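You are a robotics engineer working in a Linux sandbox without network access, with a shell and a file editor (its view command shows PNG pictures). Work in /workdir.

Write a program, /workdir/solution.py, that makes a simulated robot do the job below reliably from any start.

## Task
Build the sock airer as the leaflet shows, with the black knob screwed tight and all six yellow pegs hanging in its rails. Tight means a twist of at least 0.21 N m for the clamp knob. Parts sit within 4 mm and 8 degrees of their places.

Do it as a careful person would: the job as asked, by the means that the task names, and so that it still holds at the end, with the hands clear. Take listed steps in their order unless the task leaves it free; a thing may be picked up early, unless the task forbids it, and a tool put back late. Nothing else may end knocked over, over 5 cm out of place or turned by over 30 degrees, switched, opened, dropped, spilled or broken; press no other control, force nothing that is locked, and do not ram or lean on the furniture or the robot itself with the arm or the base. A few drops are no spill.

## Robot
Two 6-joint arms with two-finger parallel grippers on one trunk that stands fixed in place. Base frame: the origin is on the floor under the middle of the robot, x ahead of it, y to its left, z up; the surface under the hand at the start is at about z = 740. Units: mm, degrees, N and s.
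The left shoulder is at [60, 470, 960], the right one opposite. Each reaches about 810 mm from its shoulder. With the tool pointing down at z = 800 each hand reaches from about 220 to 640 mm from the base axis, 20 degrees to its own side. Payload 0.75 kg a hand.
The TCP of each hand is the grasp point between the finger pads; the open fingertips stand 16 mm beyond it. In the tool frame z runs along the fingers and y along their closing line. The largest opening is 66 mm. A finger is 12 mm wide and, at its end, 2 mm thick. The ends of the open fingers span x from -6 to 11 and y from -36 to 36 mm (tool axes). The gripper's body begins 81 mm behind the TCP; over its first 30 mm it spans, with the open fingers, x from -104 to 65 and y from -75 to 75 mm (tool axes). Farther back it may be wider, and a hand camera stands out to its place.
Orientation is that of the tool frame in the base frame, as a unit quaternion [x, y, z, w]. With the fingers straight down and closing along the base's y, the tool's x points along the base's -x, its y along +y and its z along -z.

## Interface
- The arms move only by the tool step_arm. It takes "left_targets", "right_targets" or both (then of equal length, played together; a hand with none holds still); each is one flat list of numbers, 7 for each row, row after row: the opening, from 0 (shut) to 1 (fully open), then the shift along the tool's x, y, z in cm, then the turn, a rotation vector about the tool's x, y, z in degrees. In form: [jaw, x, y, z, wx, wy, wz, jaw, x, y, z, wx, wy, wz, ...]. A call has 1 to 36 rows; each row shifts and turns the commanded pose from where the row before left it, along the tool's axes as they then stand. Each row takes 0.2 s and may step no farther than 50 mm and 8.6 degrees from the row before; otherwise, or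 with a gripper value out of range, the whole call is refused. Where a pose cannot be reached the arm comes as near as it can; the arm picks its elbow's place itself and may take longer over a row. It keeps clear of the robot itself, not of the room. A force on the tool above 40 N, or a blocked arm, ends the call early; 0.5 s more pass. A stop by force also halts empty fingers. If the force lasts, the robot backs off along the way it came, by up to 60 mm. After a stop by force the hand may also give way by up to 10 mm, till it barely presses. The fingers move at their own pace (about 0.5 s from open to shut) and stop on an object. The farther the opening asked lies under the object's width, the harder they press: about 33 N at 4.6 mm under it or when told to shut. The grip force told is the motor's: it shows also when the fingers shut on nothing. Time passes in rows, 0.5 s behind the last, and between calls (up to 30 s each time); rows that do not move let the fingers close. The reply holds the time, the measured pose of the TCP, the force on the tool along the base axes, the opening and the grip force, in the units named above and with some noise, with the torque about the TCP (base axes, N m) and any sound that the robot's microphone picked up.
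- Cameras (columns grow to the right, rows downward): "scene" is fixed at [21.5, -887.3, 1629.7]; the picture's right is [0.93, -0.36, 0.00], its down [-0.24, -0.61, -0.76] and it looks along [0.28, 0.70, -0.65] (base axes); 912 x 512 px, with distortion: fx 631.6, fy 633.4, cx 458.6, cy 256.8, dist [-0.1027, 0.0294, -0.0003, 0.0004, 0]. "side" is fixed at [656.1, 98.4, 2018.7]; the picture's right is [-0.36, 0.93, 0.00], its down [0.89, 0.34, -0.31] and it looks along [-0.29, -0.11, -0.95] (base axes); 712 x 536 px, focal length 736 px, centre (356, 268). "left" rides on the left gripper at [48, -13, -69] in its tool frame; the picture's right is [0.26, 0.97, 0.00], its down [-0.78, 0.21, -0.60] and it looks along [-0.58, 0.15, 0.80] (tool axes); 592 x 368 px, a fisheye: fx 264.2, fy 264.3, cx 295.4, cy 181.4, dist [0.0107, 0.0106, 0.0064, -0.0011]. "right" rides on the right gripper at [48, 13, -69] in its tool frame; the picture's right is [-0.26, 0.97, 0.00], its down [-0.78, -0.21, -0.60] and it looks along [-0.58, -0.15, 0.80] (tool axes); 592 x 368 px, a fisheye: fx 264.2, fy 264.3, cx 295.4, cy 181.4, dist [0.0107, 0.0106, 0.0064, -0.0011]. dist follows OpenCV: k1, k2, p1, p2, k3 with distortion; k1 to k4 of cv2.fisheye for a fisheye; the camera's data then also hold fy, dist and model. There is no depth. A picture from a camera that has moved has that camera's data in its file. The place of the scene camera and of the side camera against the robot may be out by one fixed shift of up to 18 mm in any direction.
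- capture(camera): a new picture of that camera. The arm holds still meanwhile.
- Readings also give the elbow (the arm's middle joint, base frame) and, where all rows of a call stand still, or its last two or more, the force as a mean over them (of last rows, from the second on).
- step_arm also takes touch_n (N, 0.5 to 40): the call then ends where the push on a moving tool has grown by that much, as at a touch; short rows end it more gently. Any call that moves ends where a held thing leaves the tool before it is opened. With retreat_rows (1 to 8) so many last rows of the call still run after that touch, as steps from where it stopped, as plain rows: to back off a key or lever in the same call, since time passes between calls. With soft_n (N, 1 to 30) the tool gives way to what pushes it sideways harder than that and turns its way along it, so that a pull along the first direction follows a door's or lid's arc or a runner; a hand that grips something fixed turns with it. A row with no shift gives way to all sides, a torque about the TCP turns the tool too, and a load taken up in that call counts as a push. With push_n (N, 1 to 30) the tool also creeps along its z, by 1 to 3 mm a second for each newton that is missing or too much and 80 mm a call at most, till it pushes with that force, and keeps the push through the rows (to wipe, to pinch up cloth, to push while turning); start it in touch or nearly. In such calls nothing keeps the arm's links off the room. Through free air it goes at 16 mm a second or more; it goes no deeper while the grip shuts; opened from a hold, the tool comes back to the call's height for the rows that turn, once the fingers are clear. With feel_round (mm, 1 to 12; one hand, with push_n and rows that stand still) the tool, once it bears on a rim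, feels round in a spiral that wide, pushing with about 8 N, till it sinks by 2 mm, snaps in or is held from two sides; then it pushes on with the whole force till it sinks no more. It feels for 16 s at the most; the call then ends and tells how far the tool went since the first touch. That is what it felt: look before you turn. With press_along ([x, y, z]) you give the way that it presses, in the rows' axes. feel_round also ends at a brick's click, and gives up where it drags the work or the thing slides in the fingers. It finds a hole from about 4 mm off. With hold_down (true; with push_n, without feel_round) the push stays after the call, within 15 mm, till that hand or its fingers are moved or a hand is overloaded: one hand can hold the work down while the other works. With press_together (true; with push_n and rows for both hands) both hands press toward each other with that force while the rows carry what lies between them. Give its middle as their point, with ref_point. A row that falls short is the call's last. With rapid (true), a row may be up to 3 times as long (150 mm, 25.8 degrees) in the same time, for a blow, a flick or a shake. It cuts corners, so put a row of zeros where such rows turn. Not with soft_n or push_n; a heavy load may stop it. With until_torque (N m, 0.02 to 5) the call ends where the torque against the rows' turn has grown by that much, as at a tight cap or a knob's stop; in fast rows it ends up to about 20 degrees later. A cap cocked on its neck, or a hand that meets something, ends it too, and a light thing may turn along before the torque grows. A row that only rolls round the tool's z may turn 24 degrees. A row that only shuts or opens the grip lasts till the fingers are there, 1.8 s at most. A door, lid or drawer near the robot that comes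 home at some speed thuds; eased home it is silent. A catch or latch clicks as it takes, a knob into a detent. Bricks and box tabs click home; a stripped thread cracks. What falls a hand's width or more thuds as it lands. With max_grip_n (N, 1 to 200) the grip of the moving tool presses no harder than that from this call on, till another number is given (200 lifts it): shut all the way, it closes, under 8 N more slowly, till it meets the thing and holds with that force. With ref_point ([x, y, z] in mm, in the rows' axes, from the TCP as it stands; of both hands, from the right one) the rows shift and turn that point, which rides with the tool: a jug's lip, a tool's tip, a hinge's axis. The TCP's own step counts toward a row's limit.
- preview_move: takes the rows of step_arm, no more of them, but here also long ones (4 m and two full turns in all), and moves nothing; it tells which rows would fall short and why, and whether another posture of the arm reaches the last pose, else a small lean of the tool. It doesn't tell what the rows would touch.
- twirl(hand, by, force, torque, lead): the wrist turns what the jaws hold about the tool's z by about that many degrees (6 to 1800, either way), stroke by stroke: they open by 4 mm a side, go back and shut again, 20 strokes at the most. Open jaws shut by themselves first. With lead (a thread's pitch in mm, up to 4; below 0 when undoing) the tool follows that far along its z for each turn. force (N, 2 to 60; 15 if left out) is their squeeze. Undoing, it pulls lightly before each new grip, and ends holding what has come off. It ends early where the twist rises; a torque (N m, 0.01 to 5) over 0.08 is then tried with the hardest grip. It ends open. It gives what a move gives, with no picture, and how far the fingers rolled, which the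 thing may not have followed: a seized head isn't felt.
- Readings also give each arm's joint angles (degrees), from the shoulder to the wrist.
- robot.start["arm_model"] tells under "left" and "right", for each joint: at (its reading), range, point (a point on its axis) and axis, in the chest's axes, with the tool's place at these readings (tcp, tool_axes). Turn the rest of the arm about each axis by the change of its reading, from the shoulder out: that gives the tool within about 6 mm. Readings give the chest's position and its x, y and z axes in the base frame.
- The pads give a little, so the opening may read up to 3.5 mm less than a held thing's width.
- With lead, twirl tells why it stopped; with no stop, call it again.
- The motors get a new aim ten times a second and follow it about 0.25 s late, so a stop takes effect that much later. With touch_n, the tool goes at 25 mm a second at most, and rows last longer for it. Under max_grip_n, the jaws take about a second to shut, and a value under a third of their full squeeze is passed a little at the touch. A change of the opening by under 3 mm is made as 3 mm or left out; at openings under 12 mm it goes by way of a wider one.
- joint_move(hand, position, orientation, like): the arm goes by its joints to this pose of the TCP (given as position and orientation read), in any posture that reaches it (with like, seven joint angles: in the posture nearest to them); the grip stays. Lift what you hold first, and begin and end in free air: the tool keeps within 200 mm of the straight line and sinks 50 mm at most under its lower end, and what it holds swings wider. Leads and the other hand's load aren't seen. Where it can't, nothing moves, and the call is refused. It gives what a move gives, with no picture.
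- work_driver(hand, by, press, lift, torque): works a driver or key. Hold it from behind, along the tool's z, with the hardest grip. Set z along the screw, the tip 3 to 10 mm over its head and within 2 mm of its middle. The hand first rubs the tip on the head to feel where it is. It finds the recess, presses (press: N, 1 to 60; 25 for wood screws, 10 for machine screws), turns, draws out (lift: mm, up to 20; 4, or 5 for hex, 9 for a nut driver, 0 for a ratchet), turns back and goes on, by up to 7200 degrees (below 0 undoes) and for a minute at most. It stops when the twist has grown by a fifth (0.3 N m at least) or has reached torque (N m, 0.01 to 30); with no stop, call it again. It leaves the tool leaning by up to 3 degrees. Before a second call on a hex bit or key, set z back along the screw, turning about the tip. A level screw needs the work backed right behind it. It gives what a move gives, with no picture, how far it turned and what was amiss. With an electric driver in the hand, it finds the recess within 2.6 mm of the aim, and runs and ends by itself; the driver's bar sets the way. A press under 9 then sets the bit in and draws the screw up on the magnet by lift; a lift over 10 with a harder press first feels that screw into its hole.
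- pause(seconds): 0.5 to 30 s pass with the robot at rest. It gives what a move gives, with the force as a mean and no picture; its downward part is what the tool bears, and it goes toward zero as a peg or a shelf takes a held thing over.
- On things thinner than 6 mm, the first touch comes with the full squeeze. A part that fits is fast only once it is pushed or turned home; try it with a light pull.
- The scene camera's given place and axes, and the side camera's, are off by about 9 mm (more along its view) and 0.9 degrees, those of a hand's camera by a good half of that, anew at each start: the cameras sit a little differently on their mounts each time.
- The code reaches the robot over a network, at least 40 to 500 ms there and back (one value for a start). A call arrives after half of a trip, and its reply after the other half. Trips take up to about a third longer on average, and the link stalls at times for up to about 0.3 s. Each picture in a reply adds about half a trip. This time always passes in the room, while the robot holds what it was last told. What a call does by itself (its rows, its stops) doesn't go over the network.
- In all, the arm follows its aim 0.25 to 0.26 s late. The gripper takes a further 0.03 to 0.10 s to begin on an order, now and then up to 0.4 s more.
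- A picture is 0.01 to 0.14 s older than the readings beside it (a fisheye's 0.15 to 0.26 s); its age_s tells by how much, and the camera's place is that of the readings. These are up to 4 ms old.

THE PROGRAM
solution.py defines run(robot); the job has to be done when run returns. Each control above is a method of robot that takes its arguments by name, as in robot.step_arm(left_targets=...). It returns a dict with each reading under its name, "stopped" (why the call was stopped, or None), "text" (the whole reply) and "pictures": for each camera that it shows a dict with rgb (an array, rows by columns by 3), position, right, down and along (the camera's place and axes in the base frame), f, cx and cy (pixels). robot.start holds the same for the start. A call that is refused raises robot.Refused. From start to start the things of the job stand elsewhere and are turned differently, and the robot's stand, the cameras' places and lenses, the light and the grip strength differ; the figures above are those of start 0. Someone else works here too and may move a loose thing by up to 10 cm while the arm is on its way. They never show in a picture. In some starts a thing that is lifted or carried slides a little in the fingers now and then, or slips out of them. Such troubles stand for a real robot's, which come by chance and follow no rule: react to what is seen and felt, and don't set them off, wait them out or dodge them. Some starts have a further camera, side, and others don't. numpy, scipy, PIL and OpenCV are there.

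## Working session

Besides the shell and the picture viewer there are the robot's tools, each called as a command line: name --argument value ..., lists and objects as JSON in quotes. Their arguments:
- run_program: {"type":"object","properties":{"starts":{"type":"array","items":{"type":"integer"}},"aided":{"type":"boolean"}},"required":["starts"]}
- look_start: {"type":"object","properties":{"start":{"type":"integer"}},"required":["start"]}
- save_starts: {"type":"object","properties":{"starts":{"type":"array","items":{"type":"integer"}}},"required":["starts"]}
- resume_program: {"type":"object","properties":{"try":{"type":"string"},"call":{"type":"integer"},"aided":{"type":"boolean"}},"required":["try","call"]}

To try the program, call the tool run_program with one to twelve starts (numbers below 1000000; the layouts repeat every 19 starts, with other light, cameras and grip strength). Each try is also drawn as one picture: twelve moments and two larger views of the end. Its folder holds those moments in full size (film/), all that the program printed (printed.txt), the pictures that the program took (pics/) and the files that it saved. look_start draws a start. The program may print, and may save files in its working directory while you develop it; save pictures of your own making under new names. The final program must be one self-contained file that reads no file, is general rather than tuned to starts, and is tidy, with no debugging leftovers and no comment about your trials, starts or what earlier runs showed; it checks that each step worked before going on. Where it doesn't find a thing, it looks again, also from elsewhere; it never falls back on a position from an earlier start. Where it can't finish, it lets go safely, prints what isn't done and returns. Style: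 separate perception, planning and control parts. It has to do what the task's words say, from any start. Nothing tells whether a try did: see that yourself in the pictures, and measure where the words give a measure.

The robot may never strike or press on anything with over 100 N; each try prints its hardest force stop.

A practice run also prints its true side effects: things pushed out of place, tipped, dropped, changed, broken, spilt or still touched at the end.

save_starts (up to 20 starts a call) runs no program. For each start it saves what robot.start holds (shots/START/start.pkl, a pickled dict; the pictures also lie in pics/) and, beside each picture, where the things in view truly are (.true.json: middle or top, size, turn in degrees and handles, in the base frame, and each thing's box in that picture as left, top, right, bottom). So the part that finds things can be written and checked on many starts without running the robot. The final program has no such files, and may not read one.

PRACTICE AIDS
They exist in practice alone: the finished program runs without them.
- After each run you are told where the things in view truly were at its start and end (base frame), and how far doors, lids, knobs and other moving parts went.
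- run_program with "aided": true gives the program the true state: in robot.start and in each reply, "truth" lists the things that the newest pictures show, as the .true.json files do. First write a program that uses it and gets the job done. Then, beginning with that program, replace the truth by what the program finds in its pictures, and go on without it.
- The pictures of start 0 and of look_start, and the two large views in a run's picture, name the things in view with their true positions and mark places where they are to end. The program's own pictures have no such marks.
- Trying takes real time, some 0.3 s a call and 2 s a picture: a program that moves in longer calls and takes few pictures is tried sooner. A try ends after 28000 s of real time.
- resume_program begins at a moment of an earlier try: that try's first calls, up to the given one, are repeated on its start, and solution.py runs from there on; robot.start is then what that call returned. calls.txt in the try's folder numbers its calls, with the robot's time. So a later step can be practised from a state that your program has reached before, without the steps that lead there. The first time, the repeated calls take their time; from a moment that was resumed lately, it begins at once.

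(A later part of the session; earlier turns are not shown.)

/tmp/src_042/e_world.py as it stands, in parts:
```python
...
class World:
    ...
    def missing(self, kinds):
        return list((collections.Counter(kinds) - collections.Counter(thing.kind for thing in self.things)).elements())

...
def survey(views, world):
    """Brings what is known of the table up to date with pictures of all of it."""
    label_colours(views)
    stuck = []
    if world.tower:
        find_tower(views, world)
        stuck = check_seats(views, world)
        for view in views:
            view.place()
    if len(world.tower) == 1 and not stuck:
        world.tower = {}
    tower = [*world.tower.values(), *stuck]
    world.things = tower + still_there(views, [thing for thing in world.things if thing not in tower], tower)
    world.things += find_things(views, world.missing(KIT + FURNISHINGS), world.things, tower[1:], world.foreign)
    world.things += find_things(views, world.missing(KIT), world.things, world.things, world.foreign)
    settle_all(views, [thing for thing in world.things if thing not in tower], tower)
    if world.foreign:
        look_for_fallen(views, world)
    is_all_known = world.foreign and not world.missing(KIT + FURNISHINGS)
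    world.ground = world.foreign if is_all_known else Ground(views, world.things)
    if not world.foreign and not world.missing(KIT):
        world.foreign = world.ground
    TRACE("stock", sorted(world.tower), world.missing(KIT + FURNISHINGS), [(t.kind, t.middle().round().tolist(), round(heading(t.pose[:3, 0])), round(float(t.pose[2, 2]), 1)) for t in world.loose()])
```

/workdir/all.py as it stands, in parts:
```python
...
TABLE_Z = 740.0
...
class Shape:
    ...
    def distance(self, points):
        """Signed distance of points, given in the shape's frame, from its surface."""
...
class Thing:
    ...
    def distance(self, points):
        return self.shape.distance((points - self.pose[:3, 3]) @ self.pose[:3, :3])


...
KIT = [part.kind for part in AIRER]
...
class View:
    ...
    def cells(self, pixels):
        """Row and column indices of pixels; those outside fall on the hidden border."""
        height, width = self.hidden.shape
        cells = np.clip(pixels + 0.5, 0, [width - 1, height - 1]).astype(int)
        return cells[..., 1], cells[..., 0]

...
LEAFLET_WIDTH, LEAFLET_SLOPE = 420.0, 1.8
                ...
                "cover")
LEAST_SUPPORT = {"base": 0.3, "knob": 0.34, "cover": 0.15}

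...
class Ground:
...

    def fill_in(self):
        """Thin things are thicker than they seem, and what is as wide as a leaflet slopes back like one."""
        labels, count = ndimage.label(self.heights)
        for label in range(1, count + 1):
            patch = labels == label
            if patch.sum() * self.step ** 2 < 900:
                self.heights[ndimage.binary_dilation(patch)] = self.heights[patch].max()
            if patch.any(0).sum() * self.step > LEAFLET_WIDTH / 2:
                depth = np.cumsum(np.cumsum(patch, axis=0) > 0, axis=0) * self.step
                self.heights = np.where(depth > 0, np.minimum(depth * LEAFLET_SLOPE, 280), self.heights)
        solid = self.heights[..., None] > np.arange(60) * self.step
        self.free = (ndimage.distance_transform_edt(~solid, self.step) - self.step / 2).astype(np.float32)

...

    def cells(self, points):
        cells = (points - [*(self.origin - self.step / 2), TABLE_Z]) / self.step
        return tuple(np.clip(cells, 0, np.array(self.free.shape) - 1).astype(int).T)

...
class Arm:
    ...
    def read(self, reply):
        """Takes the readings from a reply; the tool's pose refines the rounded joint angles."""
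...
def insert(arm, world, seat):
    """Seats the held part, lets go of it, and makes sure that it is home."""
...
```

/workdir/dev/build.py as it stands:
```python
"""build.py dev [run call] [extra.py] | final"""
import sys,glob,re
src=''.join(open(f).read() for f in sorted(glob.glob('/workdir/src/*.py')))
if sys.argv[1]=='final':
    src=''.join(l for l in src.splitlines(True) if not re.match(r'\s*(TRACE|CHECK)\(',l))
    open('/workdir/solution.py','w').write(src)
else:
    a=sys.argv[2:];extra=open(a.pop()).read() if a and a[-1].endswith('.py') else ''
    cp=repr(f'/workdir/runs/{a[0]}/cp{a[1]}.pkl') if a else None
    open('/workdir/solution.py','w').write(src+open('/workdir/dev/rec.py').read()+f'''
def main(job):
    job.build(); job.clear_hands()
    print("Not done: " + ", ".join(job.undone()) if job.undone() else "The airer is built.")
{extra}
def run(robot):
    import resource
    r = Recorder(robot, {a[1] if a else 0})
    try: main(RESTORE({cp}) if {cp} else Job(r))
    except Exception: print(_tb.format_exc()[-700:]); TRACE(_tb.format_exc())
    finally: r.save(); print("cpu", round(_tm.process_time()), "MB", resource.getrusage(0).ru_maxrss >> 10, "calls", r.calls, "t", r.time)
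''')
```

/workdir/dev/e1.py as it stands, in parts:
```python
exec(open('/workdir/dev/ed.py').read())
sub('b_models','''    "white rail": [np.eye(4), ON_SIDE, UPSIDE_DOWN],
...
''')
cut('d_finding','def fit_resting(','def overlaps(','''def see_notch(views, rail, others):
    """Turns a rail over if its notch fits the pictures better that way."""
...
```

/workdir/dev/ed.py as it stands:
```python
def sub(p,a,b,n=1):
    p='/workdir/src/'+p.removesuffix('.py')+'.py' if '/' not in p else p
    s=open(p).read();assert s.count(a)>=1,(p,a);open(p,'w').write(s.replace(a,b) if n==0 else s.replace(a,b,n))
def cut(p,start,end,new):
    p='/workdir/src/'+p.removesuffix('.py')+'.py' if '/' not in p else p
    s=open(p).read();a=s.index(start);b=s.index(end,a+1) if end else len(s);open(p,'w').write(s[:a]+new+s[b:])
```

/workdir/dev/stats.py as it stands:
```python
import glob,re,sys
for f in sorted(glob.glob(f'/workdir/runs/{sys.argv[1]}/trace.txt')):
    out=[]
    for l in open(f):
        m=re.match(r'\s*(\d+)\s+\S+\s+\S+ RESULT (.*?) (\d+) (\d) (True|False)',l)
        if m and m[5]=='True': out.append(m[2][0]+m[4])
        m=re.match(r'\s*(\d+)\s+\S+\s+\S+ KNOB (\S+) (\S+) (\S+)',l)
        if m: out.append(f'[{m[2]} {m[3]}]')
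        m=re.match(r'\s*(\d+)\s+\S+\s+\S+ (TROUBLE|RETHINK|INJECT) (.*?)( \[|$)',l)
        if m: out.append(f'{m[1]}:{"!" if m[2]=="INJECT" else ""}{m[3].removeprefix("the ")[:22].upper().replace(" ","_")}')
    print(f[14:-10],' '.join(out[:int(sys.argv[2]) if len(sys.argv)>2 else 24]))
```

```bash
sleep 560; tail -n +14 /tmp/t79.txt | sed 's/ n16 miss \[\] bad \[\]//' | cut -c1-330
```

```text
041_start84 low [(0.61, 'white rail'), (0.66, 'peg')] knob [[(356, 24, 2.3, 0.7), (356, 24, 2.21, 0.7)]] patches ['(376,-556) a1692 h36 d160', '(427,-462) a1296 h126 d55']
041_start85 low [(0.62, 'white rail'), (0.68, 'red rail')] knob [[(397, -84, 2.34, 0.75), (397, -84, 2.3, 0.75), (561, -145, 1.49, 0.35)]] patches ['(284,-550) a1944 h54 d151', '(337,-458) a1080 h114 d56']
041_start86 n16 miss [] bad [('base', [517.0, -61.0, 766.0]), ('red rail', [485.0, 89.0, 749.0]), ('white rail', [546.0, 190.0, 749.0]), ('peg', [624.0, -209.0, 772.0]), ('peg', [629.0, -346.0, 772.0])] low [(0.63, 'white rail'), (0.66, 'peg')] knob [[(384, -120, 2.3, 0.7), (384, -120, 2.17, 0.71)]] patches ['(434,-572) a1584 h1
041_start88 low [(0.59, 'white rail'), (0.67, 'red rail')] knob [[(303, 100, 2.37, 0.73), (303, 100, 2.17, 0.72)]] patches ['(333,-549) a1872 h48 d152', '(383,-456) a1332 h132 d53']
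041_start90 low [(0.67, 'peg'), (0.67, 'white rail')] knob [[(488, 238, 2.47, 0.8), (488, 238, 2.41, 0.8)]] patches ['(329,-446) a1368 h30 d150', '(381,-357) a864 h96 d52']
041_start94 low [(0.64, 'peg'), (0.67, 'peg')] knob [[(331, -70, 2.38, 0.77), (331, -70, 2.17, 0.78)]] patches ['(380,-564) a1296 h210 d55']
038_start51 n16 miss [] bad [('red rail', [433.0, 121.0, 749.0])] low [(0.57, 'red rail'), (0.61, 'peg')] knob [[(314, -57, 2.33, 0.77), (314, -57, 2.1, 0.76), (608, 196, 1.4, 0.3), (591, -196, 1.37, 0.29)]] patches ['(323,-591) a936 h42 d147', '(369,-516) a1368 h162 d56', '(441,-589) a2592 h108 d129']
038_start54 low [(0.69, 'peg'), (0.7, 'peg')] knob [[(558, 7, 2.38, 0.71), (558, 7, 2.35, 0.7)]] patches ['(387,-508) a1260 h108 d54', '(459,-587) a2916 h108 d129']
038_start55 low [(0.59, 'peg'), (0.59, 'peg')] knob [[(327, -1, 2.23, 0.73), (601, -201, 1.5, 0.35), (612, 196, 1.33, 0.24), (600, -201, 1.46, 0.33)]] patches ['(380,-511) a1080 h282 d53', '(399,-315) a864 h84 d-1', '(454,-589) a2736 h144 d132']
038_start57 n16 miss [] bad [('red rail', [470.0, 135.0, 749.0])] low [(0.56, 'red rail'), (0.67, 'peg')] knob [[(313, -53, 2.44, 0.79)]] patches ['(378,-512) a1404 h126 d52', '(451,-588) a2880 h114 d130']
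038_start58 low [(0.61, 'white rail'), (0.66, 'peg')] knob [[(305, -80, 2.35, 0.75), (305, -80, 2.16, 0.76), (598, 235, 1.31, 0.22)]] patches ['(376,-510) a1296 h114 d56', '(449,-587) a3168 h144 d129']
038_start59 low [(0.69, 'peg'), (0.7, 'peg')] knob [[(348, 4, 2.35, 0.74), (348, 4, 2.17, 0.74)]] patches ['(338,-547) a2052 h54 d150', '(390,-453) a1332 h132 d48']
038_start60 low [(0.61, 'white rail'), (0.63, 'peg')] knob [[(456, -242, 2.23, 0.67), (456, -242, 2.1, 0.68)]] patches ['(335,-586) a1044 h48 d152', '(387,-502) a1224 h120 d53', '(460,-584) a3744 h150 d127']
038_start62 low [(0.62, 'peg'), (0.65, 'peg')] knob [[(352, 22, 2.33, 0.73), (352, 22, 2.15, 0.73)]] patches ['(326,-553) a2052 h54 d150', '(375,-458) a972 h132 d54']
038_start68 low [(0.65, 'peg'), (0.65, 'post')] knob [[(616, 328, 1.32, 0.25), (430, -489, 1.38, 0.29), (607, -69, 1.27, 0.23), (430, -489, 1.34, 0.29)], [(480, -260, 2.13, 0.62), (480, -260, 2.11, 0.62), (383, -405, 1.62, 0.35), (385, -408, 1.74, 0.44)]] patches ['(297,-123) a864 h96 d-3', '(335,-499) a1980 h36 d152', '(385,-40
037_start29 n16 miss [] bad [('red rail', [485.0, 90.0, 749.0]), ('white rail', [546.0, 191.0, 749.0]), ('peg', [625.0, -208.0, 772.0])] low [(0.69, 'disc'), (0.7, 'peg')] knob [[(384, -119, 2.45, 0.8), (384, -119, 2.31, 0.8)]] patches ['(435,-571) a1656 h150 d53']
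037_start30 low [(0.6, 'peg'), (0.65, 'peg')] knob [[(618, 327, 1.31, 0.23), (430, -490, 1.35, 0.26), (612, -69, 1.35, 0.27), (609, -409, 1.36, 0.3)], [(480, -259, 2.1, 0.63), (480, -259, 2.09, 0.63), (384, -406, 1.52, 0.3), (430, -490, 1.39, 0.26)]] patches ['(334,-500) a1908 h36 d153', '(388,-404) a1476 h282 d48']
037_start49 low [(0.63, 'white rail'), (0.66, 'peg')] knob [[(617, 328, 1.34, 0.25), (609, -67, 1.36, 0.28), (430, -485, 1.37, 0.29), (610, -67, 1.41, 0.32)], [(480, -258, 2.26, 0.68), (480, -258, 2.22, 0.68), (385, -406, 1.84, 0.49), (385, -406, 1.83, 0.49)]] patches ['(335,-496) a1980 h36 d151', '(388,-405) a972 h282 d55']
037_start50 low [(0.73, 'peg'), (0.73, 'white rail')] knob [[(305, 100, 2.4, 0.77), (305, 100, 2.29, 0.77)]] patches ['(338,-547) a2052 h48 d150', '(387,-455) a1296 h126 d54']
037_start51 low [(0.59, 'peg'), (0.66, 'post')] knob [[(315, -57, 2.31, 0.76), (315, -57, 2.1, 0.75), (609, 195, 1.39, 0.29), (591, -197, 1.33, 0.27)]] patches ['(324,-590) a1044 h42 d144', '(366,-510) a1332 h162 d51', '(441,-589) a2592 h108 d129']
```

```bash
cd /workdir; tail -n +33 /tmp/t79.txt | sed 's/ n16 miss \[\] bad \[\]//' | cut -c1-330; python - <<'EOF'
exec(open('/workdir/dev/ed.py').read())
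sub('d_finding','"knob": 0.34','"knob": 0.42')
cut('d_finding','    def fill_in(self):','    def cells(self, points):','''    def patches(self):
        """For each unknown thing: the cells that it stands on, their area, and points just over them."""
        labels, count = ndimage.label(self.heights)
        for patch in (labels == label for label in range(1, count + 1)):
            points = np.insert(self.origin + self.step * np.argwhere(patch), 2, TABLE_Z + self.step, axis=1)
            yield patch, len(points) * self.step ** 2, points

    def fill_in(self):
        """Thin things are thicker than they seem, and what is as wide as a leaflet slopes back like one."""
        for patch, area, _ in self.patches():
            if area < 900:
                self.heights[ndimage.binary_dilation(patch)] = self.heights[patch].max()
            if patch.any(0).sum() * self.step > LEAFLET_WIDTH / 2:
                depth = np.cumsum(np.cumsum(patch, axis=0) > 0, axis=0) * self.step
                self.heights = np.where(depth > 0, np.minimum(depth * LEAFLET_SLOPE, 280), self.heights)
        self.measure_room()

    def measure_room(self):
        solid = self.heights[..., None] > np.arange(60) * self.step
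        self.free = (ndimage.distance_transform_edt(~solid, self.step) - self.step / 2).astype(np.float32)

    def forget_shadows(self, things):
        """Takes the small patches that touch known things for their shadows."""
        for patch, area, points in self.patches():
            if area < 1500 and min(thing.distance(points).min() for thing in things) < 10:
                self.heights[patch], self.is_open[patch] = 0, True
        self.measure_room()

    def strangers(self):
        """The middles of the small things that were not recognised."""
        return [points.mean(0) + 14 * Z for _, area, points in self.patches() if area < 9000]

''')
sub('e_world','''    if not world.foreign and not world.missing(KIT):
        world.foreign = world.ground
''','''    if not is_all_known and not world.missing(KIT):
        world.ground.forget_shadows(world.things)
        world.foreign = world.foreign or world.ground
''')
EOF
tail -22 src/e_world.py | cut -c1-140
```

```text
037_start51 low [(0.59, 'peg'), (0.66, 'post')] knob [[(315, -57, 2.31, 0.76), (315, -57, 2.1, 0.75), (609, 195, 1.39, 0.29), (591, -197, 1.33, 0.27)]] patches ['(324,-590) a1044 h42 d144', '(366,-510) a1332 h162 d51', '(441,-589) a2592 h108 d129']
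037_start53 low [(0.62, 'peg'), (0.62, 'peg')] knob [[(361, -32, 2.35, 0.76), (361, -32, 2.15, 0.74)]] patches ['(434,-563) a1548 h144 d54']
037_start54 low [(0.7, 'peg'), (0.71, 'peg')] knob [[(558, 7, 2.45, 0.74), (558, 7, 2.38, 0.72)]] patches ['(385,-508) a1152 h108 d53', '(458,-588) a2952 h102 d129']
037_start55 low [(0.58, 'peg'), (0.59, 'peg')] knob [[(327, -1, 2.23, 0.73), (599, -200, 1.41, 0.3), (601, -201, 1.42, 0.31), (612, 195, 1.33, 0.25)]] patches ['(381,-512) a1224 h282 d54', '(454,-589) a2736 h144 d132']
037_start56 low [(0.6, 'peg'), (0.62, 'peg')] knob [[(331, -68, 2.22, 0.67), (331, -68, 2.03, 0.66)]] patches ['(379,-562) a1260 h204 d57']
    label_colours(views)
    stuck = []
    if world.tower:
        find_tower(views, world)
        stuck = check_seats(views, world)
        for view in views:
            view.place()
    if len(world.tower) == 1 and not stuck:
        world.tower = {}
    tower = [*world.tower.values(), *stuck]
    world.things = tower + still_there(views, [thing for thing in world.things if thing not in tower], tower)
    world.things += find_things(views, world.missing(KIT + FURNISHINGS), world.things, tower[1:], world.foreign)
    world.things += find_things(views, world.missing(KIT), world.things, world.things, world.foreign)
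    settle_all(views, [thing for thing in world.things if thing not in tower], tower)
    if world.foreign:
        look_for_fallen(views, world)
    is_all_known = world.foreign and not world.missing(KIT + FURNISHINGS)
    world.ground = world.foreign if is_all_known else Ground(views, world.things)
    if not is_all_known and not world.missing(KIT):
        world.ground.forget_shadows(world.things)
        world.foreign = world.foreign or world.ground
    TRACE("stock", sorted(world.tower), world.missing(KIT + FURNISHINGS), [(t.kind, t.middle().round().tolist(), round(heading(t.pose[:3, 0]
```

```bash
cd /workdir; export OMP_NUM_THREADS=1; cd dev; timeout 400 python t79.py '042_start106' '042_start95' | cut -c1-520; cd ..; python dev/build.py final; python dev/lint.py; python dev/build.py dev
```

```text
042_start106 n16 miss [] bad [] low [(0.62, 'white rail'), (0.69, 'peg')] knob [[(618, 328, 1.32, 0.25), (608, -66, 1.31, 0.25), (429, -489, 1.45, 0.35), (611, -67, 1.37, 0.31)], [(480, -258, 2.29, 0.69), (480, -258, 2.25, 0.7), (385, -406, 1.91, 0.51), (385, -406, 1.87, 0.51)]] patches ['(335,-497) a2088 h36 d151', '(384,-408) a1296 h282 d55']
042_start95 n16 miss [] bad [('red rail', [472.0, 135.0, 749.0])] low [(0.54, 'red rail'), (0.64, 'peg')] knob [[(313, -53, 2.33, 0.73), (313, -53, 2.15, 0.73)]] patches ['(329,-591) a900 h36 d151', '(378,-510) a1296 h108 d54', '(450,-590) a2592 h108 d131']
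unused top: ['run']
UNDEFINED top part
UNDEFINED top x
UNDEFINED top k
long []
```

run_program --starts '[113,116,119,121,124,125,127,128,129,130]' --aided false

```text
start 113: the program ran to its end; ended at 1338 s after 585 calls; force stops 0; side effects: none; picture: runs/044_start113/film.png
truly, at the start (base frame, mm): airer base middle [474.0, -18.0, 765.0], turned -75.0 degrees; airer post middle [502.0, -286.0, 847.0], turned -118.0 degrees; square hub middle [478.0, -175.0, 746.0], turned 3.0 degrees; white rail middle [459.0, 145.0, 749.0], turned -3.0 degrees; red rail middle [380.0, 237.0, 749.0], turned 25.0 degrees; sock peg middle [291.0, 103.0, 773.0], turned 167.0 degrees; sock peg middle [511.0, -403.0, 773.0], turned 2.0 degrees; sock peg middle [462.0, -408.0, 773.0], turned 179.0 degrees; sock peg middle [423.0, -248.0, 773.0], turned 8.0 degrees; sock peg middle [336.0, -146.0, 773.0], turned -9.0 degrees; sock peg middle [350.0, -380.0, 773.0], turned 83.0 degrees; round clamp disc middle [332.0, 6.0, 745.0], turned -29.0 degrees; clamp knob middle [329.0, -67.0, 751.0], turned 75.0 degrees; peg block middle [355.0, -245.0, 758.0], turned -90.0 degrees; roller cover middle [410.0, -465.0, 793.0], turned 90.0 degrees; post block middle [502.0, -286.0, 760.0], turned -118.0 degrees
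truly, at the end (base frame, mm): airer base middle [318.0, -53.0, 765.0], turned -35.0 degrees; airer post middle [318.0, -53.0, 857.0], turned -126.0 degrees; square hub middle [318.0, -54.0, 912.0], turned 52.0 degrees; white rail middle [318.0, -54.0, 927.0], turned -38.0 degrees; red rail middle [318.0, -53.0, 927.0], turned 52.0 degrees; sock peg middle [230.0, 16.0, 919.0], turned -38.0 degrees; sock peg middle [265.0, -120.0, 919.0], turned 52.0 degrees; sock peg middle [406.0, -124.0, 919.0], turned -38.0 degrees; sock peg middle [366.0, -92.0, 919.0], turned 141.0 degrees; sock peg middle [270.0, -15.0, 919.0], turned 143.0 degrees; sock peg middle [370.0, 14.0, 919.0], turned -128.0 degrees; round clamp disc middle [318.0, -53.0, 941.0], turned 66.0 degrees; clamp knob middle [318.0, -53.0, 957.0], turned -111.0 degrees; roller cover middle [410.0, -465.0, 793.0], turned 90.0 degrees; spool middle [380.0, -560.0, 781.0], turned 90.0 degrees; roller handle middle [490.0, -550.0, 831.0], turned -90.0 degrees
truly, parts that move: light switch rocker turns from -7 (shut) to 7 (open) degrees: 7 at the start, 7 to 7 on the way, 7 at the end; door lever turns from 0 (shut) to 40 (open) degrees: -0 at the start, -0 to -0 on the way, -0 at the end
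Trouble: the hub is not where it was
Planning anew: the hub cannot be gripped squarely
The airer is built.
cpu 148 MB 299 calls 585 t 1337.8

start 116: the program ran to its end; ended at 1359 s after 568 calls; force stops 0; side effects: none; picture: runs/044_start116/film.png
truly, at the start (base frame, mm): airer base middle [467.0, 68.0, 765.0], turned 174.0 degrees; airer post middle [465.0, -212.0, 847.0], turned -110.0 degrees; square hub middle [454.0, -61.0, 746.0], turned 78.0 degrees; white rail middle [453.0, 297.0, 749.0], turned 35.0 degrees; red rail middle [440.0, 180.0, 749.0], turned 1.0 degrees; sock peg middle [525.0, -128.0, 773.0], turned 135.0 degrees; sock peg middle [284.0, -161.0, 773.0], turned -93.0 degrees; sock peg middle [379.0, -248.0, 773.0], turned -54.0 degrees; sock peg middle [287.0, -102.0, 773.0], turned 61.0 degrees; sock peg middle [495.0, -343.0, 773.0], turned 6.0 degrees; sock peg middle [552.0, -44.0, 773.0], turned 7.0 degrees; round clamp disc middle [329.0, 118.0, 745.0], turned 78.0 degrees; clamp knob middle [343.0, -1.0, 751.0], turned -156.0 degrees; peg block middle [355.0, -145.0, 758.0], turned -90.0 degrees; post block middle [465.0, -213.0, 760.0], turned -110.0 degrees; roller cover middle [410.0, -365.0, 793.0], turned 90.0 degrees
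truly, at the end (base frame, mm): airer base middle [317.0, 40.0, 765.0], turned 144.0 degrees; airer post middle [317.0, 40.0, 857.0], turned -36.0 degrees; square hub middle [317.0, 40.0, 912.0], turned -128.0 degrees; white rail middle [317.0, 40.0, 927.0], turned 52.0 degrees; red rail middle [317.0, 40.0, 927.0], turned 142.0 degrees; sock peg middle [385.0, 128.0, 919.0], turned -128.0 degrees; sock peg middle [247.0, -49.0, 919.0], turned 52.0 degrees; sock peg middle [278.0, -10.0, 919.0], turned -128.0 degrees; sock peg middle [249.0, 91.0, 919.0], turned -38.0 degrees; sock peg middle [383.0, -12.0, 919.0], turned 143.0 degrees; sock peg middle [355.0, 89.0, 919.0], turned 53.0 degrees; round clamp disc middle [316.0, 40.0, 941.0], turned -11.0 degrees; clamp knob middle [317.0, 40.0, 957.0], turned 153.0 degrees; spool middle [380.0, -460.0, 781.0], turned 90.0 degrees; roller cover middle [410.0, -365.0, 793.0], turned 90.0 degrees; roller handle middle [490.0, -450.0, 831.0], turned -90.0 degrees
truly, parts that move: light switch rocker turns from -7 (shut) to 7 (open) degrees: 7 at the start, 7 to 7 on the way, 7 at the end
The airer is built.
cpu 139 MB 294 calls 568 t 1358.7

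start 119: the program ran to its end; ended at 1174 s after 537 calls; force stops 0; side effects: none; picture: runs/044_start119/film.png
truly, at the start (base frame, mm): airer base middle [484.0, 69.0, 765.0], turned -86.0 degrees; airer post middle [497.0, -212.0, 847.0], turned -79.0 degrees; square hub middle [510.0, -87.0, 746.0], turned -51.0 degrees; white rail middle [402.0, 287.0, 749.0], turned 158.0 degrees; red rail middle [459.0, 186.0, 749.0], turned 1.0 degrees; sock peg middle [380.0, -307.0, 773.0], turned 68.0 degrees; sock peg middle [289.0, 66.0, 773.0], turned -58.0 degrees; sock peg middle [301.0, 7.0, 773.0], turned -23.0 degrees; sock peg middle [675.0, -187.0, 773.0], turned 0.0 degrees; sock peg middle [438.0, -120.0, 773.0], turned -117.0 degrees; sock peg middle [410.0, -41.0, 773.0], turned -25.0 degrees; round clamp disc middle [359.0, 106.0, 745.0], turned 98.0 degrees; clamp knob middle [355.0, 24.0, 751.0], turned 84.0 degrees; peg block middle [355.0, -145.0, 758.0], turned -90.0 degrees; post block middle [497.0, -212.0, 760.0], turned -79.0 degrees; roller cover middle [410.0, -365.0, 793.0], turned 90.0 degrees
truly, at the end (base frame, mm): airer base middle [327.0, 41.0, 765.0], turned -125.0 degrees; airer post middle [327.0, 41.0, 857.0], turned -125.0 degrees; square hub middle [327.0, 41.0, 912.0], turned -37.0 degrees; white rail middle [327.0, 41.0, 927.0], turned -128.0 degrees; red rail middle [327.0, 41.0, 927.0], turned 142.0 degrees; sock peg middle [289.0, -7.0, 919.0], turned -129.0 degrees; sock peg middle [396.0, 129.0, 919.0], turned 52.0 degrees; sock peg middle [365.0, 90.0, 919.0], turned -127.0 degrees; sock peg middle [395.0, -11.0, 919.0], turned 143.0 degrees; sock peg middle [258.0, -47.0, 919.0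], turned -128.0 degrees; sock peg middle [260.0, 94.0, 919.0], turned -38.0 degrees; round clamp disc middle [327.0, 41.0, 941.0], turned 57.0 degrees; clamp knob middle [327.0, 41.0, 957.0], turned 1.0 degrees; spool middle [380.0, -460.0, 781.0], turned 90.0 degrees; roller cover middle [410.0, -365.0, 793.0], turned 90.0 degrees; roller handle middle [490.0, -450.0, 831.0], turned -90.0 degrees
truly, parts that move: light switch rocker turns from -7 (shut) to 7 (open) degrees: 7 at the start, 7 to 7 on the way, 7 at the end
Planning anew: the peg cannot be gripped squarely
The airer is built.
cpu 137 MB 295 calls 537 t 1174.3

start 121: the program ran to its end; ended at 1386 s after 549 calls; force stops 0; side effects: none; picture: runs/044_start121/film.png
truly, at the start (base frame, mm): airer base middle [461.0, 61.0, 765.0], turned -100.0 degrees; airer post middle [500.0, -205.0, 847.0], turned -90.0 degrees; square hub middle [462.0, -118.0, 746.0], turned 70.0 degrees; white rail middle [412.0, 246.0, 749.0], turned 1.0 degrees; red rail middle [459.0, 179.0, 749.0], turned -1.0 degrees; sock peg middle [301.0, 5.0, 773.0], turned 48.0 degrees; sock peg middle [617.0, -231.0, 773.0], turned -95.0 degrees; sock peg middle [504.0, -285.0, 773.0], turned 179.0 degrees; sock peg middle [380.0, -256.0, 773.0], turned 54.0 degrees; sock peg middle [546.0, -126.0, 773.0], turned 109.0 degrees; sock peg middle [423.0, -192.0, 773.0], turned 134.0 degrees; round clamp disc middle [326.0, 112.0, 745.0], turned 118.0 degrees; clamp knob middle [317.0, 185.0, 751.0], turned 8.0 degrees; peg block middle [355.0, -145.0, 758.0], turned -90.0 degrees; post block middle [500.0, -205.0, 760.0], turned -90.0 degrees; roller cover middle [410.0, -365.0, 793.0],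 turned 90.0 degrees
truly, at the end (base frame, mm): airer base middle [320.0, 45.0, 765.0], turned -132.0 degrees; airer post middle [319.0, 45.0, 857.0], turned -42.0 degrees; square hub middle [319.0, 45.0, 912.0], turned 137.0 degrees; white rail middle [319.0, 45.0, 927.0], turned -134.0 degrees; red rail middle [319.0, 45.0, 927.0], turned 137.0 degrees; sock peg middle [257.0, 103.0, 919.0], turned -42.0 degrees; sock peg middle [276.0, 1.0, 919.0], turned 46.0 degrees; sock peg middle [242.0, -35.0, 919.0], turned -134.0 degrees; sock peg middle [396.0, 126.0, 919.0], turned 46.0 degrees; sock peg middle [363.0, 89.0, 919.0], turned 46.0 degrees; sock peg middle [381.0, -13.0, 919.0], turned -43.0 degrees; round clamp disc middle [320.0, 45.0, 941.0], turned 165.0 degrees; clamp knob middle [319.0, 45.0, 957.0], turned 41.0 degrees; spool middle [380.0, -460.0, 781.0], turned 90.0 degrees; roller cover middle [410.0, -365.0, 793.0], turned 90.0 degrees; roller handle middle [490.0, -450.0, 831.0], turned -90.0 degrees
truly, parts that move: light switch rocker turns from -7 (shut) to 7 (open) degrees: 7 at the start, 7 to 7 on the way, 7 at the end
The airer is built.
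cpu 142 MB 296 calls 549 t 1386.2

start 124: the program ran to its end; ended at 2105 s after 826 calls; force stops 0; side effects: none; picture: runs/044_start124/film.png
truly, at the start (base frame, mm): airer base middle [508.0, -52.0, 765.0], turned -171.0 degrees; airer post middle [555.0, -277.0, 847.0], turned -88.0 degrees; square hub middle [542.0, -373.0, 746.0], turned -123.0 degrees; white rail middle [533.0, 197.0, 749.0], turned 166.0 degrees; red rail middle [474.0, 96.0, 749.0], turned -3.0 degrees; sock peg middle [506.0, -184.0, 773.0], turned 21.0 degrees; sock peg middle [482.0, -184.0, 748.0], turned 149.0 degrees; sock peg middle [360.0, -386.0, 773.0], turned 10.0 degrees; sock peg middle [409.0, -363.0, 773.0], turned 26.0 degrees; sock peg middle [617.0, -199.0, 773.0], turned 110.0 degrees; sock peg middle [623.0, -335.0, 773.0], turned 51.0 degrees; round clamp disc middle [353.0, -19.0, 745.0], turned -178.0 degrees; clamp knob middle [375.0, -113.0, 751.0], turned 148.0 degrees; peg block middle [405.0, -245.0, 758.0], turned -90.0 degrees; roller cover middle [460.0, -465.0, 793.0], turned 90.0 degrees; post block middle [555.0, -277.0, 760.0], turned -88.0 degrees
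truly, at the end (base frame, mm): airer base middle [367.0, -84.0, 765.0], turned 162.0 degrees; airer post middle [367.0, -84.0, 857.0], turned -18.0 degrees; square hub middle [367.0, -84.0, 912.0], turned -111.0 degrees; white rail middle [367.0, -84.0, 927.0], turned -22.0 degrees; red rail middle [367.0, -84.0, 927.0], turned -112.0 degrees; sock peg middle [336.0, -163.0, 919.0], turned 68.0 degrees; sock peg middle [310.0, -61.0, 919.0], turned 158.0 degrees; sock peg middle [471.0, -126.0, 919.0], turned 158.0 degrees; sock peg middle [263.0, -42.0, 919.0], turned 158.0 degrees; sock peg middle [424.0, -106.0, 919.0], turned -22.0 degrees; sock peg middle [399.0, -5.0, 919.0], turned 68.0 degrees; round clamp disc middle [367.0, -84.0, 941.0], turned 98.0 degrees; clamp knob middle [367.0, -84.0, 957.0], turned 59.0 degrees; roller cover middle [460.0, -465.0, 793.0], turned 90.0 degrees; spool middle [430.0, -560.0, 781.0], turned 90.0 degrees; roller handle middle [540.0, -550.0, 831.0], turned -90.0 degrees
truly, parts that move: door lever turns from 0 (shut) to 40 (open) degrees: -0 at the start, -0 to -0 on the way, -0 at the end; light switch rocker turns from -7 (shut) to 7 (open) degrees: 7 at the start, 7 to 7 on the way, 7 at the end
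Trouble: the base is not where it was
Trouble: something lies under the white rail
Planning anew: the peg lies the other way round
The airer is built.
cpu 187 MB 291 calls 826 t 2105.2

start 125: the program ran to its end; ended at 1438 s after 597 calls; force stops 0; side effects: none; picture: runs/044_start125/film.png
truly, at the start (base frame, mm): airer base middle [450.0, 112.0, 765.0], turned -96.0 degrees; airer post middle [499.0, -129.0, 847.0], turned -96.0 degrees; square hub middle [504.0, -27.0, 746.0], turned -4.0 degrees; white rail middle [417.0, 310.0, 749.0], turned -15.0 degrees; red rail middle [436.0, 226.0, 749.0], turned 2.0 degrees; sock peg middle [488.0, -208.0, 773.0], turned -53.0 degrees; sock peg middle [428.0, -23.0, 773.0], turned 51.0 degrees; sock peg middle [585.0, -255.0, 773.0], turned -114.0 degrees; sock peg middle [294.0, 20.0, 773.0], turned 150.0 degrees; sock peg middle [583.0, -162.0, 773.0], turned 101.0 degrees; sock peg middle [279.0, -134.0, 773.0], turned 111.0 degrees; round clamp disc middle [309.0, 84.0, 745.0], turned 90.0 degrees; clamp knob middle [476.0, -262.0, 751.0], turned -50.0 degrees; peg block middle [355.0, -95.0, 758.0], turned -90.0 degrees; roller cover middle [410.0, -315.0, 793.0], turned 90.0 degrees; post block middle [499.0, -129.0, 760.0], turned -96.0 degrees
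truly, at the end (base frame, mm): airer base middle [320.0, 60.0, 765.0], turned -122.0 degrees; airer post middle [319.0, 61.0, 857.0], turned -32.0 degrees; square hub middle [320.0, 61.0, 912.0], turned -35.0 degrees; white rail middle [319.0, 61.0, 927.0], turned 54.0 degrees; red rail middle [319.0, 61.0, 927.0], turned 144.0 degrees; sock peg middle [255.0, -30.0, 919.0], turned 54.0 degrees; sock peg middle [385.0, 151.0, 919.0], turned -126.0 degrees; sock peg middle [284.0, 11.0, 919.0], turned -125.0 degrees; sock peg middle [355.0, 110.0, 919.0], turned -125.0 degrees; sock peg middle [388.0, 11.0, 919.0], turned 145.0 degrees; sock peg middle [250.0, 111.0, 919.0], turned 144.0 degrees; round clamp disc middle [320.0, 61.0, 941.0], turned 93.0 degrees; clamp knob middle [319.0, 61.0, 957.0], turned 87.0 degrees; spool middle [380.0, -410.0, 781.0], turned 90.0 degrees; end cap middle [330.0, -500.0, 748.0], turned 90.0 degrees; roller handle middle [490.0, -400.0, 831.0], turned -90.0 degrees
truly, parts that move: light switch rocker turns from -7 (shut) to 7 (open) degrees: 7 at the start, 7 to 7 on the way, 7 at the end
The airer is built.
cpu 144 MB 298 calls 597 t 1438.2

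start 127: the program ran to its end; ended at 1402 s after 552 calls; force stops 0; side effects: none; picture: runs/044_start127/film.png
truly, at the start (base frame, mm): airer base middle [471.0, -1.0, 765.0], turned -6.0 degrees; airer post middle [509.0, -287.0, 847.0], turned -86.0 degrees; square hub middle [491.0, -147.0, 746.0], turned 7.0 degrees; white rail middle [469.0, 274.0, 749.0], turned 171.0 degrees; red rail middle [448.0, 122.0, 749.0], turned -11.0 degrees; sock peg middle [281.0, -178.0, 773.0], turned 112.0 degrees; sock peg middle [348.0, 188.0, 773.0], turned -114.0 degrees; sock peg middle [548.0, -208.0, 773.0], turned -164.0 degrees; sock peg middle [474.0, -219.0, 773.0], turned 175.0 degrees; sock peg middle [424.0, -230.0, 773.0], turned 59.0 degrees; sock peg middle [590.0, -285.0, 773.0], turned 51.0 degrees; round clamp disc middle [326.0, 14.0, 745.0], turned -137.0 degrees; clamp knob middle [321.0, -53.0, 751.0], turned -93.0 degrees; peg block middle [338.0, -178.0, 758.0], turned -88.0 degrees; post block middle [509.0, -287.0, 760.0], turned -86.0 degrees; leaflet middle [690.0, 2.0, 873.0], turned -93.0 degrees
truly, at the end (base frame, mm): airer base middle [331.0, 41.0, 765.0], turned -36.0 degrees; airer post middle [331.0, 41.0, 857.0], turned -125.0 degrees; square hub middle [331.0, 41.0, 912.0], turned 141.0 degrees; white rail middle [331.0, 41.0, 927.0], turned -128.0 degrees; red rail middle [331.0, 41.0, 927.0], turned 142.0 degrees; sock peg middle [400.0, 129.0, 919.0], turned 52.0 degrees; sock peg middle [264.0, 93.0, 919.0], turned -38.0 degrees; sock peg middle [293.0, -7.0, 919.0], turned -128.0 degrees; sock peg middle [263.0, -47.0, 919.0], turned -128.0 degrees; sock peg middle [398.0, -12.0, 919.0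], turned 142.0 degrees; sock peg middle [370.0, 90.0, 919.0], turned 52.0 degrees; round clamp disc middle [331.0, 41.0, 941.0], turned 140.0 degrees; clamp knob middle [331.0, 41.0, 957.0], turned -95.0 degrees; roller cover middle [410.0, -415.0, 793.0], turned 90.0 degrees; spool middle [380.0, -510.0, 781.0], turned 90.0 degrees; roller handle middle [490.0, -500.0, 831.0], turned -90.0 degrees
Planning anew: the red rail lies differently
The airer is built.
cpu 142 MB 295 calls 552 t 1401.8

start 128: the program ran to its end; ended at 1446 s after 626 calls; force stops 0; side effects: none; picture: runs/044_start128/film.png
truly, at the start (base frame, mm): airer base middle [453.0, 125.0, 765.0], turned -91.0 degrees; airer post middle [470.0, -135.0, 847.0], turned -87.0 degrees; square hub middle [517.0, -26.0, 746.0], turned -111.0 degrees; white rail middle [434.0, 313.0, 749.0], turned 172.0 degrees; red rail middle [460.0, 425.0, 749.0], turned -34.0 degrees; sock peg middle [469.0, -207.0, 773.0], turned -51.0 degrees; sock peg middle [609.0, -95.0, 773.0], turned 14.0 degrees; sock peg middle [288.0, 94.0, 773.0], turned 100.0 degrees; sock peg middle [556.0, 80.0, 773.0], turned -47.0 degrees; sock peg middle [289.0, -40.0, 773.0], turned -14.0 degrees; sock peg middle [441.0, 9.0, 773.0], turned -21.0 degrees; round clamp disc middle [326.0, 214.0, 745.0], turned 80.0 degrees; clamp knob middle [493.0, 237.0, 751.0], turned -105.0 degrees; peg block middle [355.0, -45.0, 758.0], turned -90.0 degrees; post block middle [470.0, -135.0, 760.0], turned -87.0 degrees; roller cover middle [410.0, -265.0, 793.0], turned 90.0 degrees
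truly, at the end (base frame, mm): airer base middle [410.0, 166.0, 765.0], turned -126.0 degrees; airer post middle [410.0, 166.0, 857.0], turned 54.0 degrees; square hub middle [410.0, 165.0, 912.0], turned 52.0 degrees; white rail middle [411.0, 165.0, 927.0], turned -128.0 degrees; red rail middle [411.0, 165.0, 927.0], turned -38.0 degrees; sock peg middle [478.0, 114.0, 919.0], turned 142.0 degrees; sock peg middle [341.0, 78.0, 919.0], turned 52.0 degrees; sock peg middle [481.0, 253.0, 919.0], turned -128.0 degrees; sock peg middle [450.0, 214.0, 919.0], turned -129.0 degrees; sock peg middle [373.0, 117.0, 919.0], turned -128.0 degrees; sock peg middle [344.0, 218.0, 919.0], turned -38.0 degrees; round clamp disc middle [411.0, 165.0, 941.0], turned -103.0 degrees; clamp knob middle [410.0, 166.0, 957.0], turned 29.0 degrees; end cap middle [330.0, -450.0, 748.0], turned 90.0 degrees; spool middle [380.0, -360.0, 781.0], turned 90.0 degrees; clothes brush middle [335.0, -660.0, 795.0], turned -10.0 degrees
truly, parts that move: light switch rocker turns from -7 (shut) to 7 (open) degrees: 7 at the start, 7 to 7 on the way, 7 at the end
The airer is built.
cpu 142 MB 294 calls 626 t 1446.4

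start 129: the program ran to its end; ended at 1821 s after 653 calls; force stops 0; side effects: none; picture: runs/044_start129/film.png
truly, at the start (base frame, mm): airer base middle [496.0, -45.0, 765.0], turned -90.0 degrees; airer post middle [618.0, -320.0, 847.0], turned -79.0 degrees; square hub middle [520.0, -220.0, 746.0], turned 145.0 degrees; white rail middle [490.0, 150.0, 749.0], turned 1.0 degrees; red rail middle [539.0, 245.0, 749.0], turned 5.0 degrees; sock peg middle [377.0, -372.0, 773.0], turned 144.0 degrees; sock peg middle [372.0, -128.0, 773.0], turned 130.0 degrees; sock peg middle [603.0, -117.0, 773.0], turned 48.0 degrees; sock peg middle [562.0, -155.0, 773.0], turned 93.0 degrees; sock peg middle [495.0, -345.0, 773.0], turned -149.0 degrees; sock peg middle [453.0, -387.0, 773.0], turned -121.0 degrees; round clamp disc middle [573.0, 83.0, 745.0], turned -114.0 degrees; clamp knob middle [358.0, -33.0, 751.0], turned -61.0 degrees; peg block middle [405.0, -245.0, 758.0], turned -90.0 degrees; roller cover middle [460.0, -465.0, 793.0], turned 90.0 degrees; post block middle [618.0, -320.0, 760.0], turned -79.0 degrees
truly, at the end (base frame, mm): airer base middle [363.0, -91.0, 765.0], turned -109.0 degrees; airer post middle [363.0, -91.0, 857.0], turned -109.0 degrees; square hub middle [363.0, -91.0, 912.0], turned 158.0 degrees; white rail middle [363.0, -91.0, 927.0], turned 158.0 degrees; red rail middle [363.0, -91.0, 927.0], turned -111.0 degrees; sock peg middle [420.0, -114.0, 919.0], turned -21.0 degrees; sock peg middle [331.0, -170.0, 919.0], turned -111.0 degrees; sock peg middle [467.0, -133.0, 919.0], turned -22.0 degrees; sock peg middle [394.0, -12.0, 919.0], turned 69.0 degrees; sock peg middle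 [305.0, -68.0, 919.0], turned -22.0 degrees; sock peg middle [258.0, -49.0, 919.0], turned -22.0 degrees; round clamp disc middle [362.0, -91.0, 941.0], turned -143.0 degrees; clamp knob middle [363.0, -91.0, 957.0], turned -23.0 degrees; roller cover middle [460.0, -465.0, 793.0], turned 90.0 degrees; spool middle [430.0, -560.0, 781.0], turned 90.0 degrees; roller handle middle [540.0, -550.0, 831.0], turned -90.0 degrees
truly, parts that move: door lever turns from 0 (shut) to 40 (open) degrees: -0 at the start, -0 to -0 on the way, -0 at the end
Trouble: the red rail is stuck above its seat
Trouble: the disc is not in its seat
Planning anew: the disc lies differently
Trouble: the disc is not where it was
The airer is built.
cpu 211 MB 289 calls 653 t 1821.2

start 130: the program ran to its end; ended at 1298 s after 548 calls; force stops 0; side effects: none; picture: runs/044_start130/film.png
truly, at the start (base frame, mm): airer base middle [440.0, 13.0, 765.0], turned -92.0 degrees; airer post middle [494.0, -265.0, 847.0], turned -95.0 degrees; square hub middle [457.0, -147.0, 746.0], turned -6.0 degrees; white rail middle [418.0, 239.0, 749.0], turned -32.0 degrees; red rail middle [409.0, 117.0, 749.0], turned 0.0 degrees; sock peg middle [422.0, -303.0, 773.0], turned -86.0 degrees; sock peg middle [299.0, -193.0, 773.0], turned 67.0 degrees; sock peg middle [581.0, -287.0, 773.0], turned 75.0 degrees; sock peg middle [428.0, -260.0, 773.0], turned -72.0 degrees; sock peg middle [368.0, -340.0, 773.0], turned -174.0 degrees; sock peg middle [287.0, -62.0, 773.0], turned -105.0 degrees; round clamp disc middle [316.0, -1.0, 745.0], turned -67.0 degrees; clamp knob middle [550.0, 7.0, 751.0], turned -23.0 degrees; peg block middle [355.0, -195.0, 758.0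], turned -90.0 degrees; post block middle [494.0, -265.0, 760.0], turned -95.0 degrees; roller cover middle [410.0, -415.0, 793.0], turned 90.0 degrees
truly, at the end (base frame, mm): airer base middle [323.0, -56.0, 765.0], turned -109.0 degrees; airer post middle [322.0, -56.0, 857.0], turned 161.0 degrees; square hub middle [322.0, -55.0, 912.0], turned 69.0 degrees; white rail middle [322.0, -56.0, 927.0], turned 158.0 degrees; red rail middle [322.0, -55.0, 927.0], turned -110.0 degrees; sock peg middle [351.0, 24.0, 919.0], turned 70.0 degrees; sock peg middle [379.0, -79.0, 919.0], turned -22.0 degrees; sock peg middle [427.0, -97.0, 919.0], turned -22.0 degrees; sock peg middle [218.0, -13.0, 919.0], turned 158.0 degrees; sock peg middle [293.0, -134.0, 919.0], turned -110.0 degrees; sock peg middle [265.0, -32.0, 919.0], turned -22.0 degrees; round clamp disc middle [322.0, -55.0, 941.0], turned 47.0 degrees; clamp knob middle [322.0, -56.0, 957.0], turned -136.0 degrees; roller cover middle [410.0, -415.0, 793.0], turned 90.0 degrees; spool middle [380.0, -510.0, 781.0], turned 90.0 degrees; roller handle middle [490.0, -500.0, 831.0], turned -90.0 degrees
The airer is built.
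cpu 123 MB 295 calls 548 t 1297.3
```

```bash
cd /workdir; cp solution.py dev/sol044.py; rm -rf /tmp/src_044; cp -r src /tmp/src_044; python dev/stats.py '044*' | cut -c1-260; grep -n "TROUBLE" runs/044_start{113,124,129}/trace.txt | cut -c1-220
```

```text
044_start113 p0 127:HUB_IS_NOT_WHERE_IT_WA 163:HUB_CANNOT_BE_GRIPPED_ h0 w0 r0 d0 k0 [0.34 0.19] p0 p0 p2 p0 p1 p1
044_start116 p0 h0 w0 r0 d0 k0 [0.38 0.80] p0 p0 p0 p1 p0 p0
044_start119 p0 h0 w0 r0 d0 k0 [0.35 1.03] p0 p0 p0 p0 p0 461:PEG_CANNOT_BE_GRIPPED_ p0
044_start121 p0 h0 w0 r0 d0 k0 [0.30 -0.60] p0 p0 p0 p0 p0 p0
044_start124 72:BASE_IS_NOT_WHERE_IT_W p0 h1 265:SOMETHING_LIES_UNDER_T w0 r0 d0 k0 [0.33 -0.81] p0 p2 p6 p0 p1 755:PEG_LIES_THE_OTHER_WAY p1
044_start125 p0 h0 w0 r0 d0 k2 [0.34 -0.65] p2 p0 p0 p0 p0 p0
044_start127 p0 h0 w0 207:RED_RAIL_LIES_DIFFEREN r0 d0 k1 [0.36 0.67] p0 p0 p0 p0 p0 p0
044_start128 p1 h0 w0 r0 d0 k0 [0.36 0.44] p0 p0 p0 p0 p0 p0
044_start129 p0 h0 w0 r0 214:RED_RAIL_IS_STUCK_ABOV d0 275:DISC_IS_NOT_IN_ITS_SEA r0 338:DISC_LIES_DIFFERENTLY_ 341:DISC_IS_NOT_WHERE_IT_W k0 [0.34 -0.42] p0 p0 p0 p0 p0 p0
044_start130 p0 h0 w0 r0 d0 k0 [0.33 -0.10] p0 p1 p1 p0 p0 p1
runs/044_start113/trace.txt:92: 127  328.1   76 TROUBLE the hub is not where it was Trouble ['step', 'add_part', 'seat', 'pick', 'grip', 'look_at'] 
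runs/044_start124/trace.txt:50:  72  228.7   68 TROUBLE the base is not where it was Trouble ['step', 'place_base', 'slide', 'slide_base', 'grip', 'look_at'] 
runs/044_start124/trace.txt:176: 265  728.5  108 TROUBLE something lies under the white rail Trouble ['step', 'add_part', 'relay', 'put_down'] 
runs/044_start129/trace.txt:171: 214  613.6  104 TROUBLE the red rail is stuck above its seat Trouble ['step', 'add_part', 'seat', 'insert'] 
runs/044_start129/trace.txt:218: 275  797.9  133 TROUBLE the disc is not in its seat Trouble ['step', 'add_part', 'seat', 'insert'] 
runs/044_start129/trace.txt:271: 341  989.3  163 TROUBLE the disc is not where it was Trouble ['step', 'add_part', 'seat', 'pick', 'grip', 'look_at'] 
```

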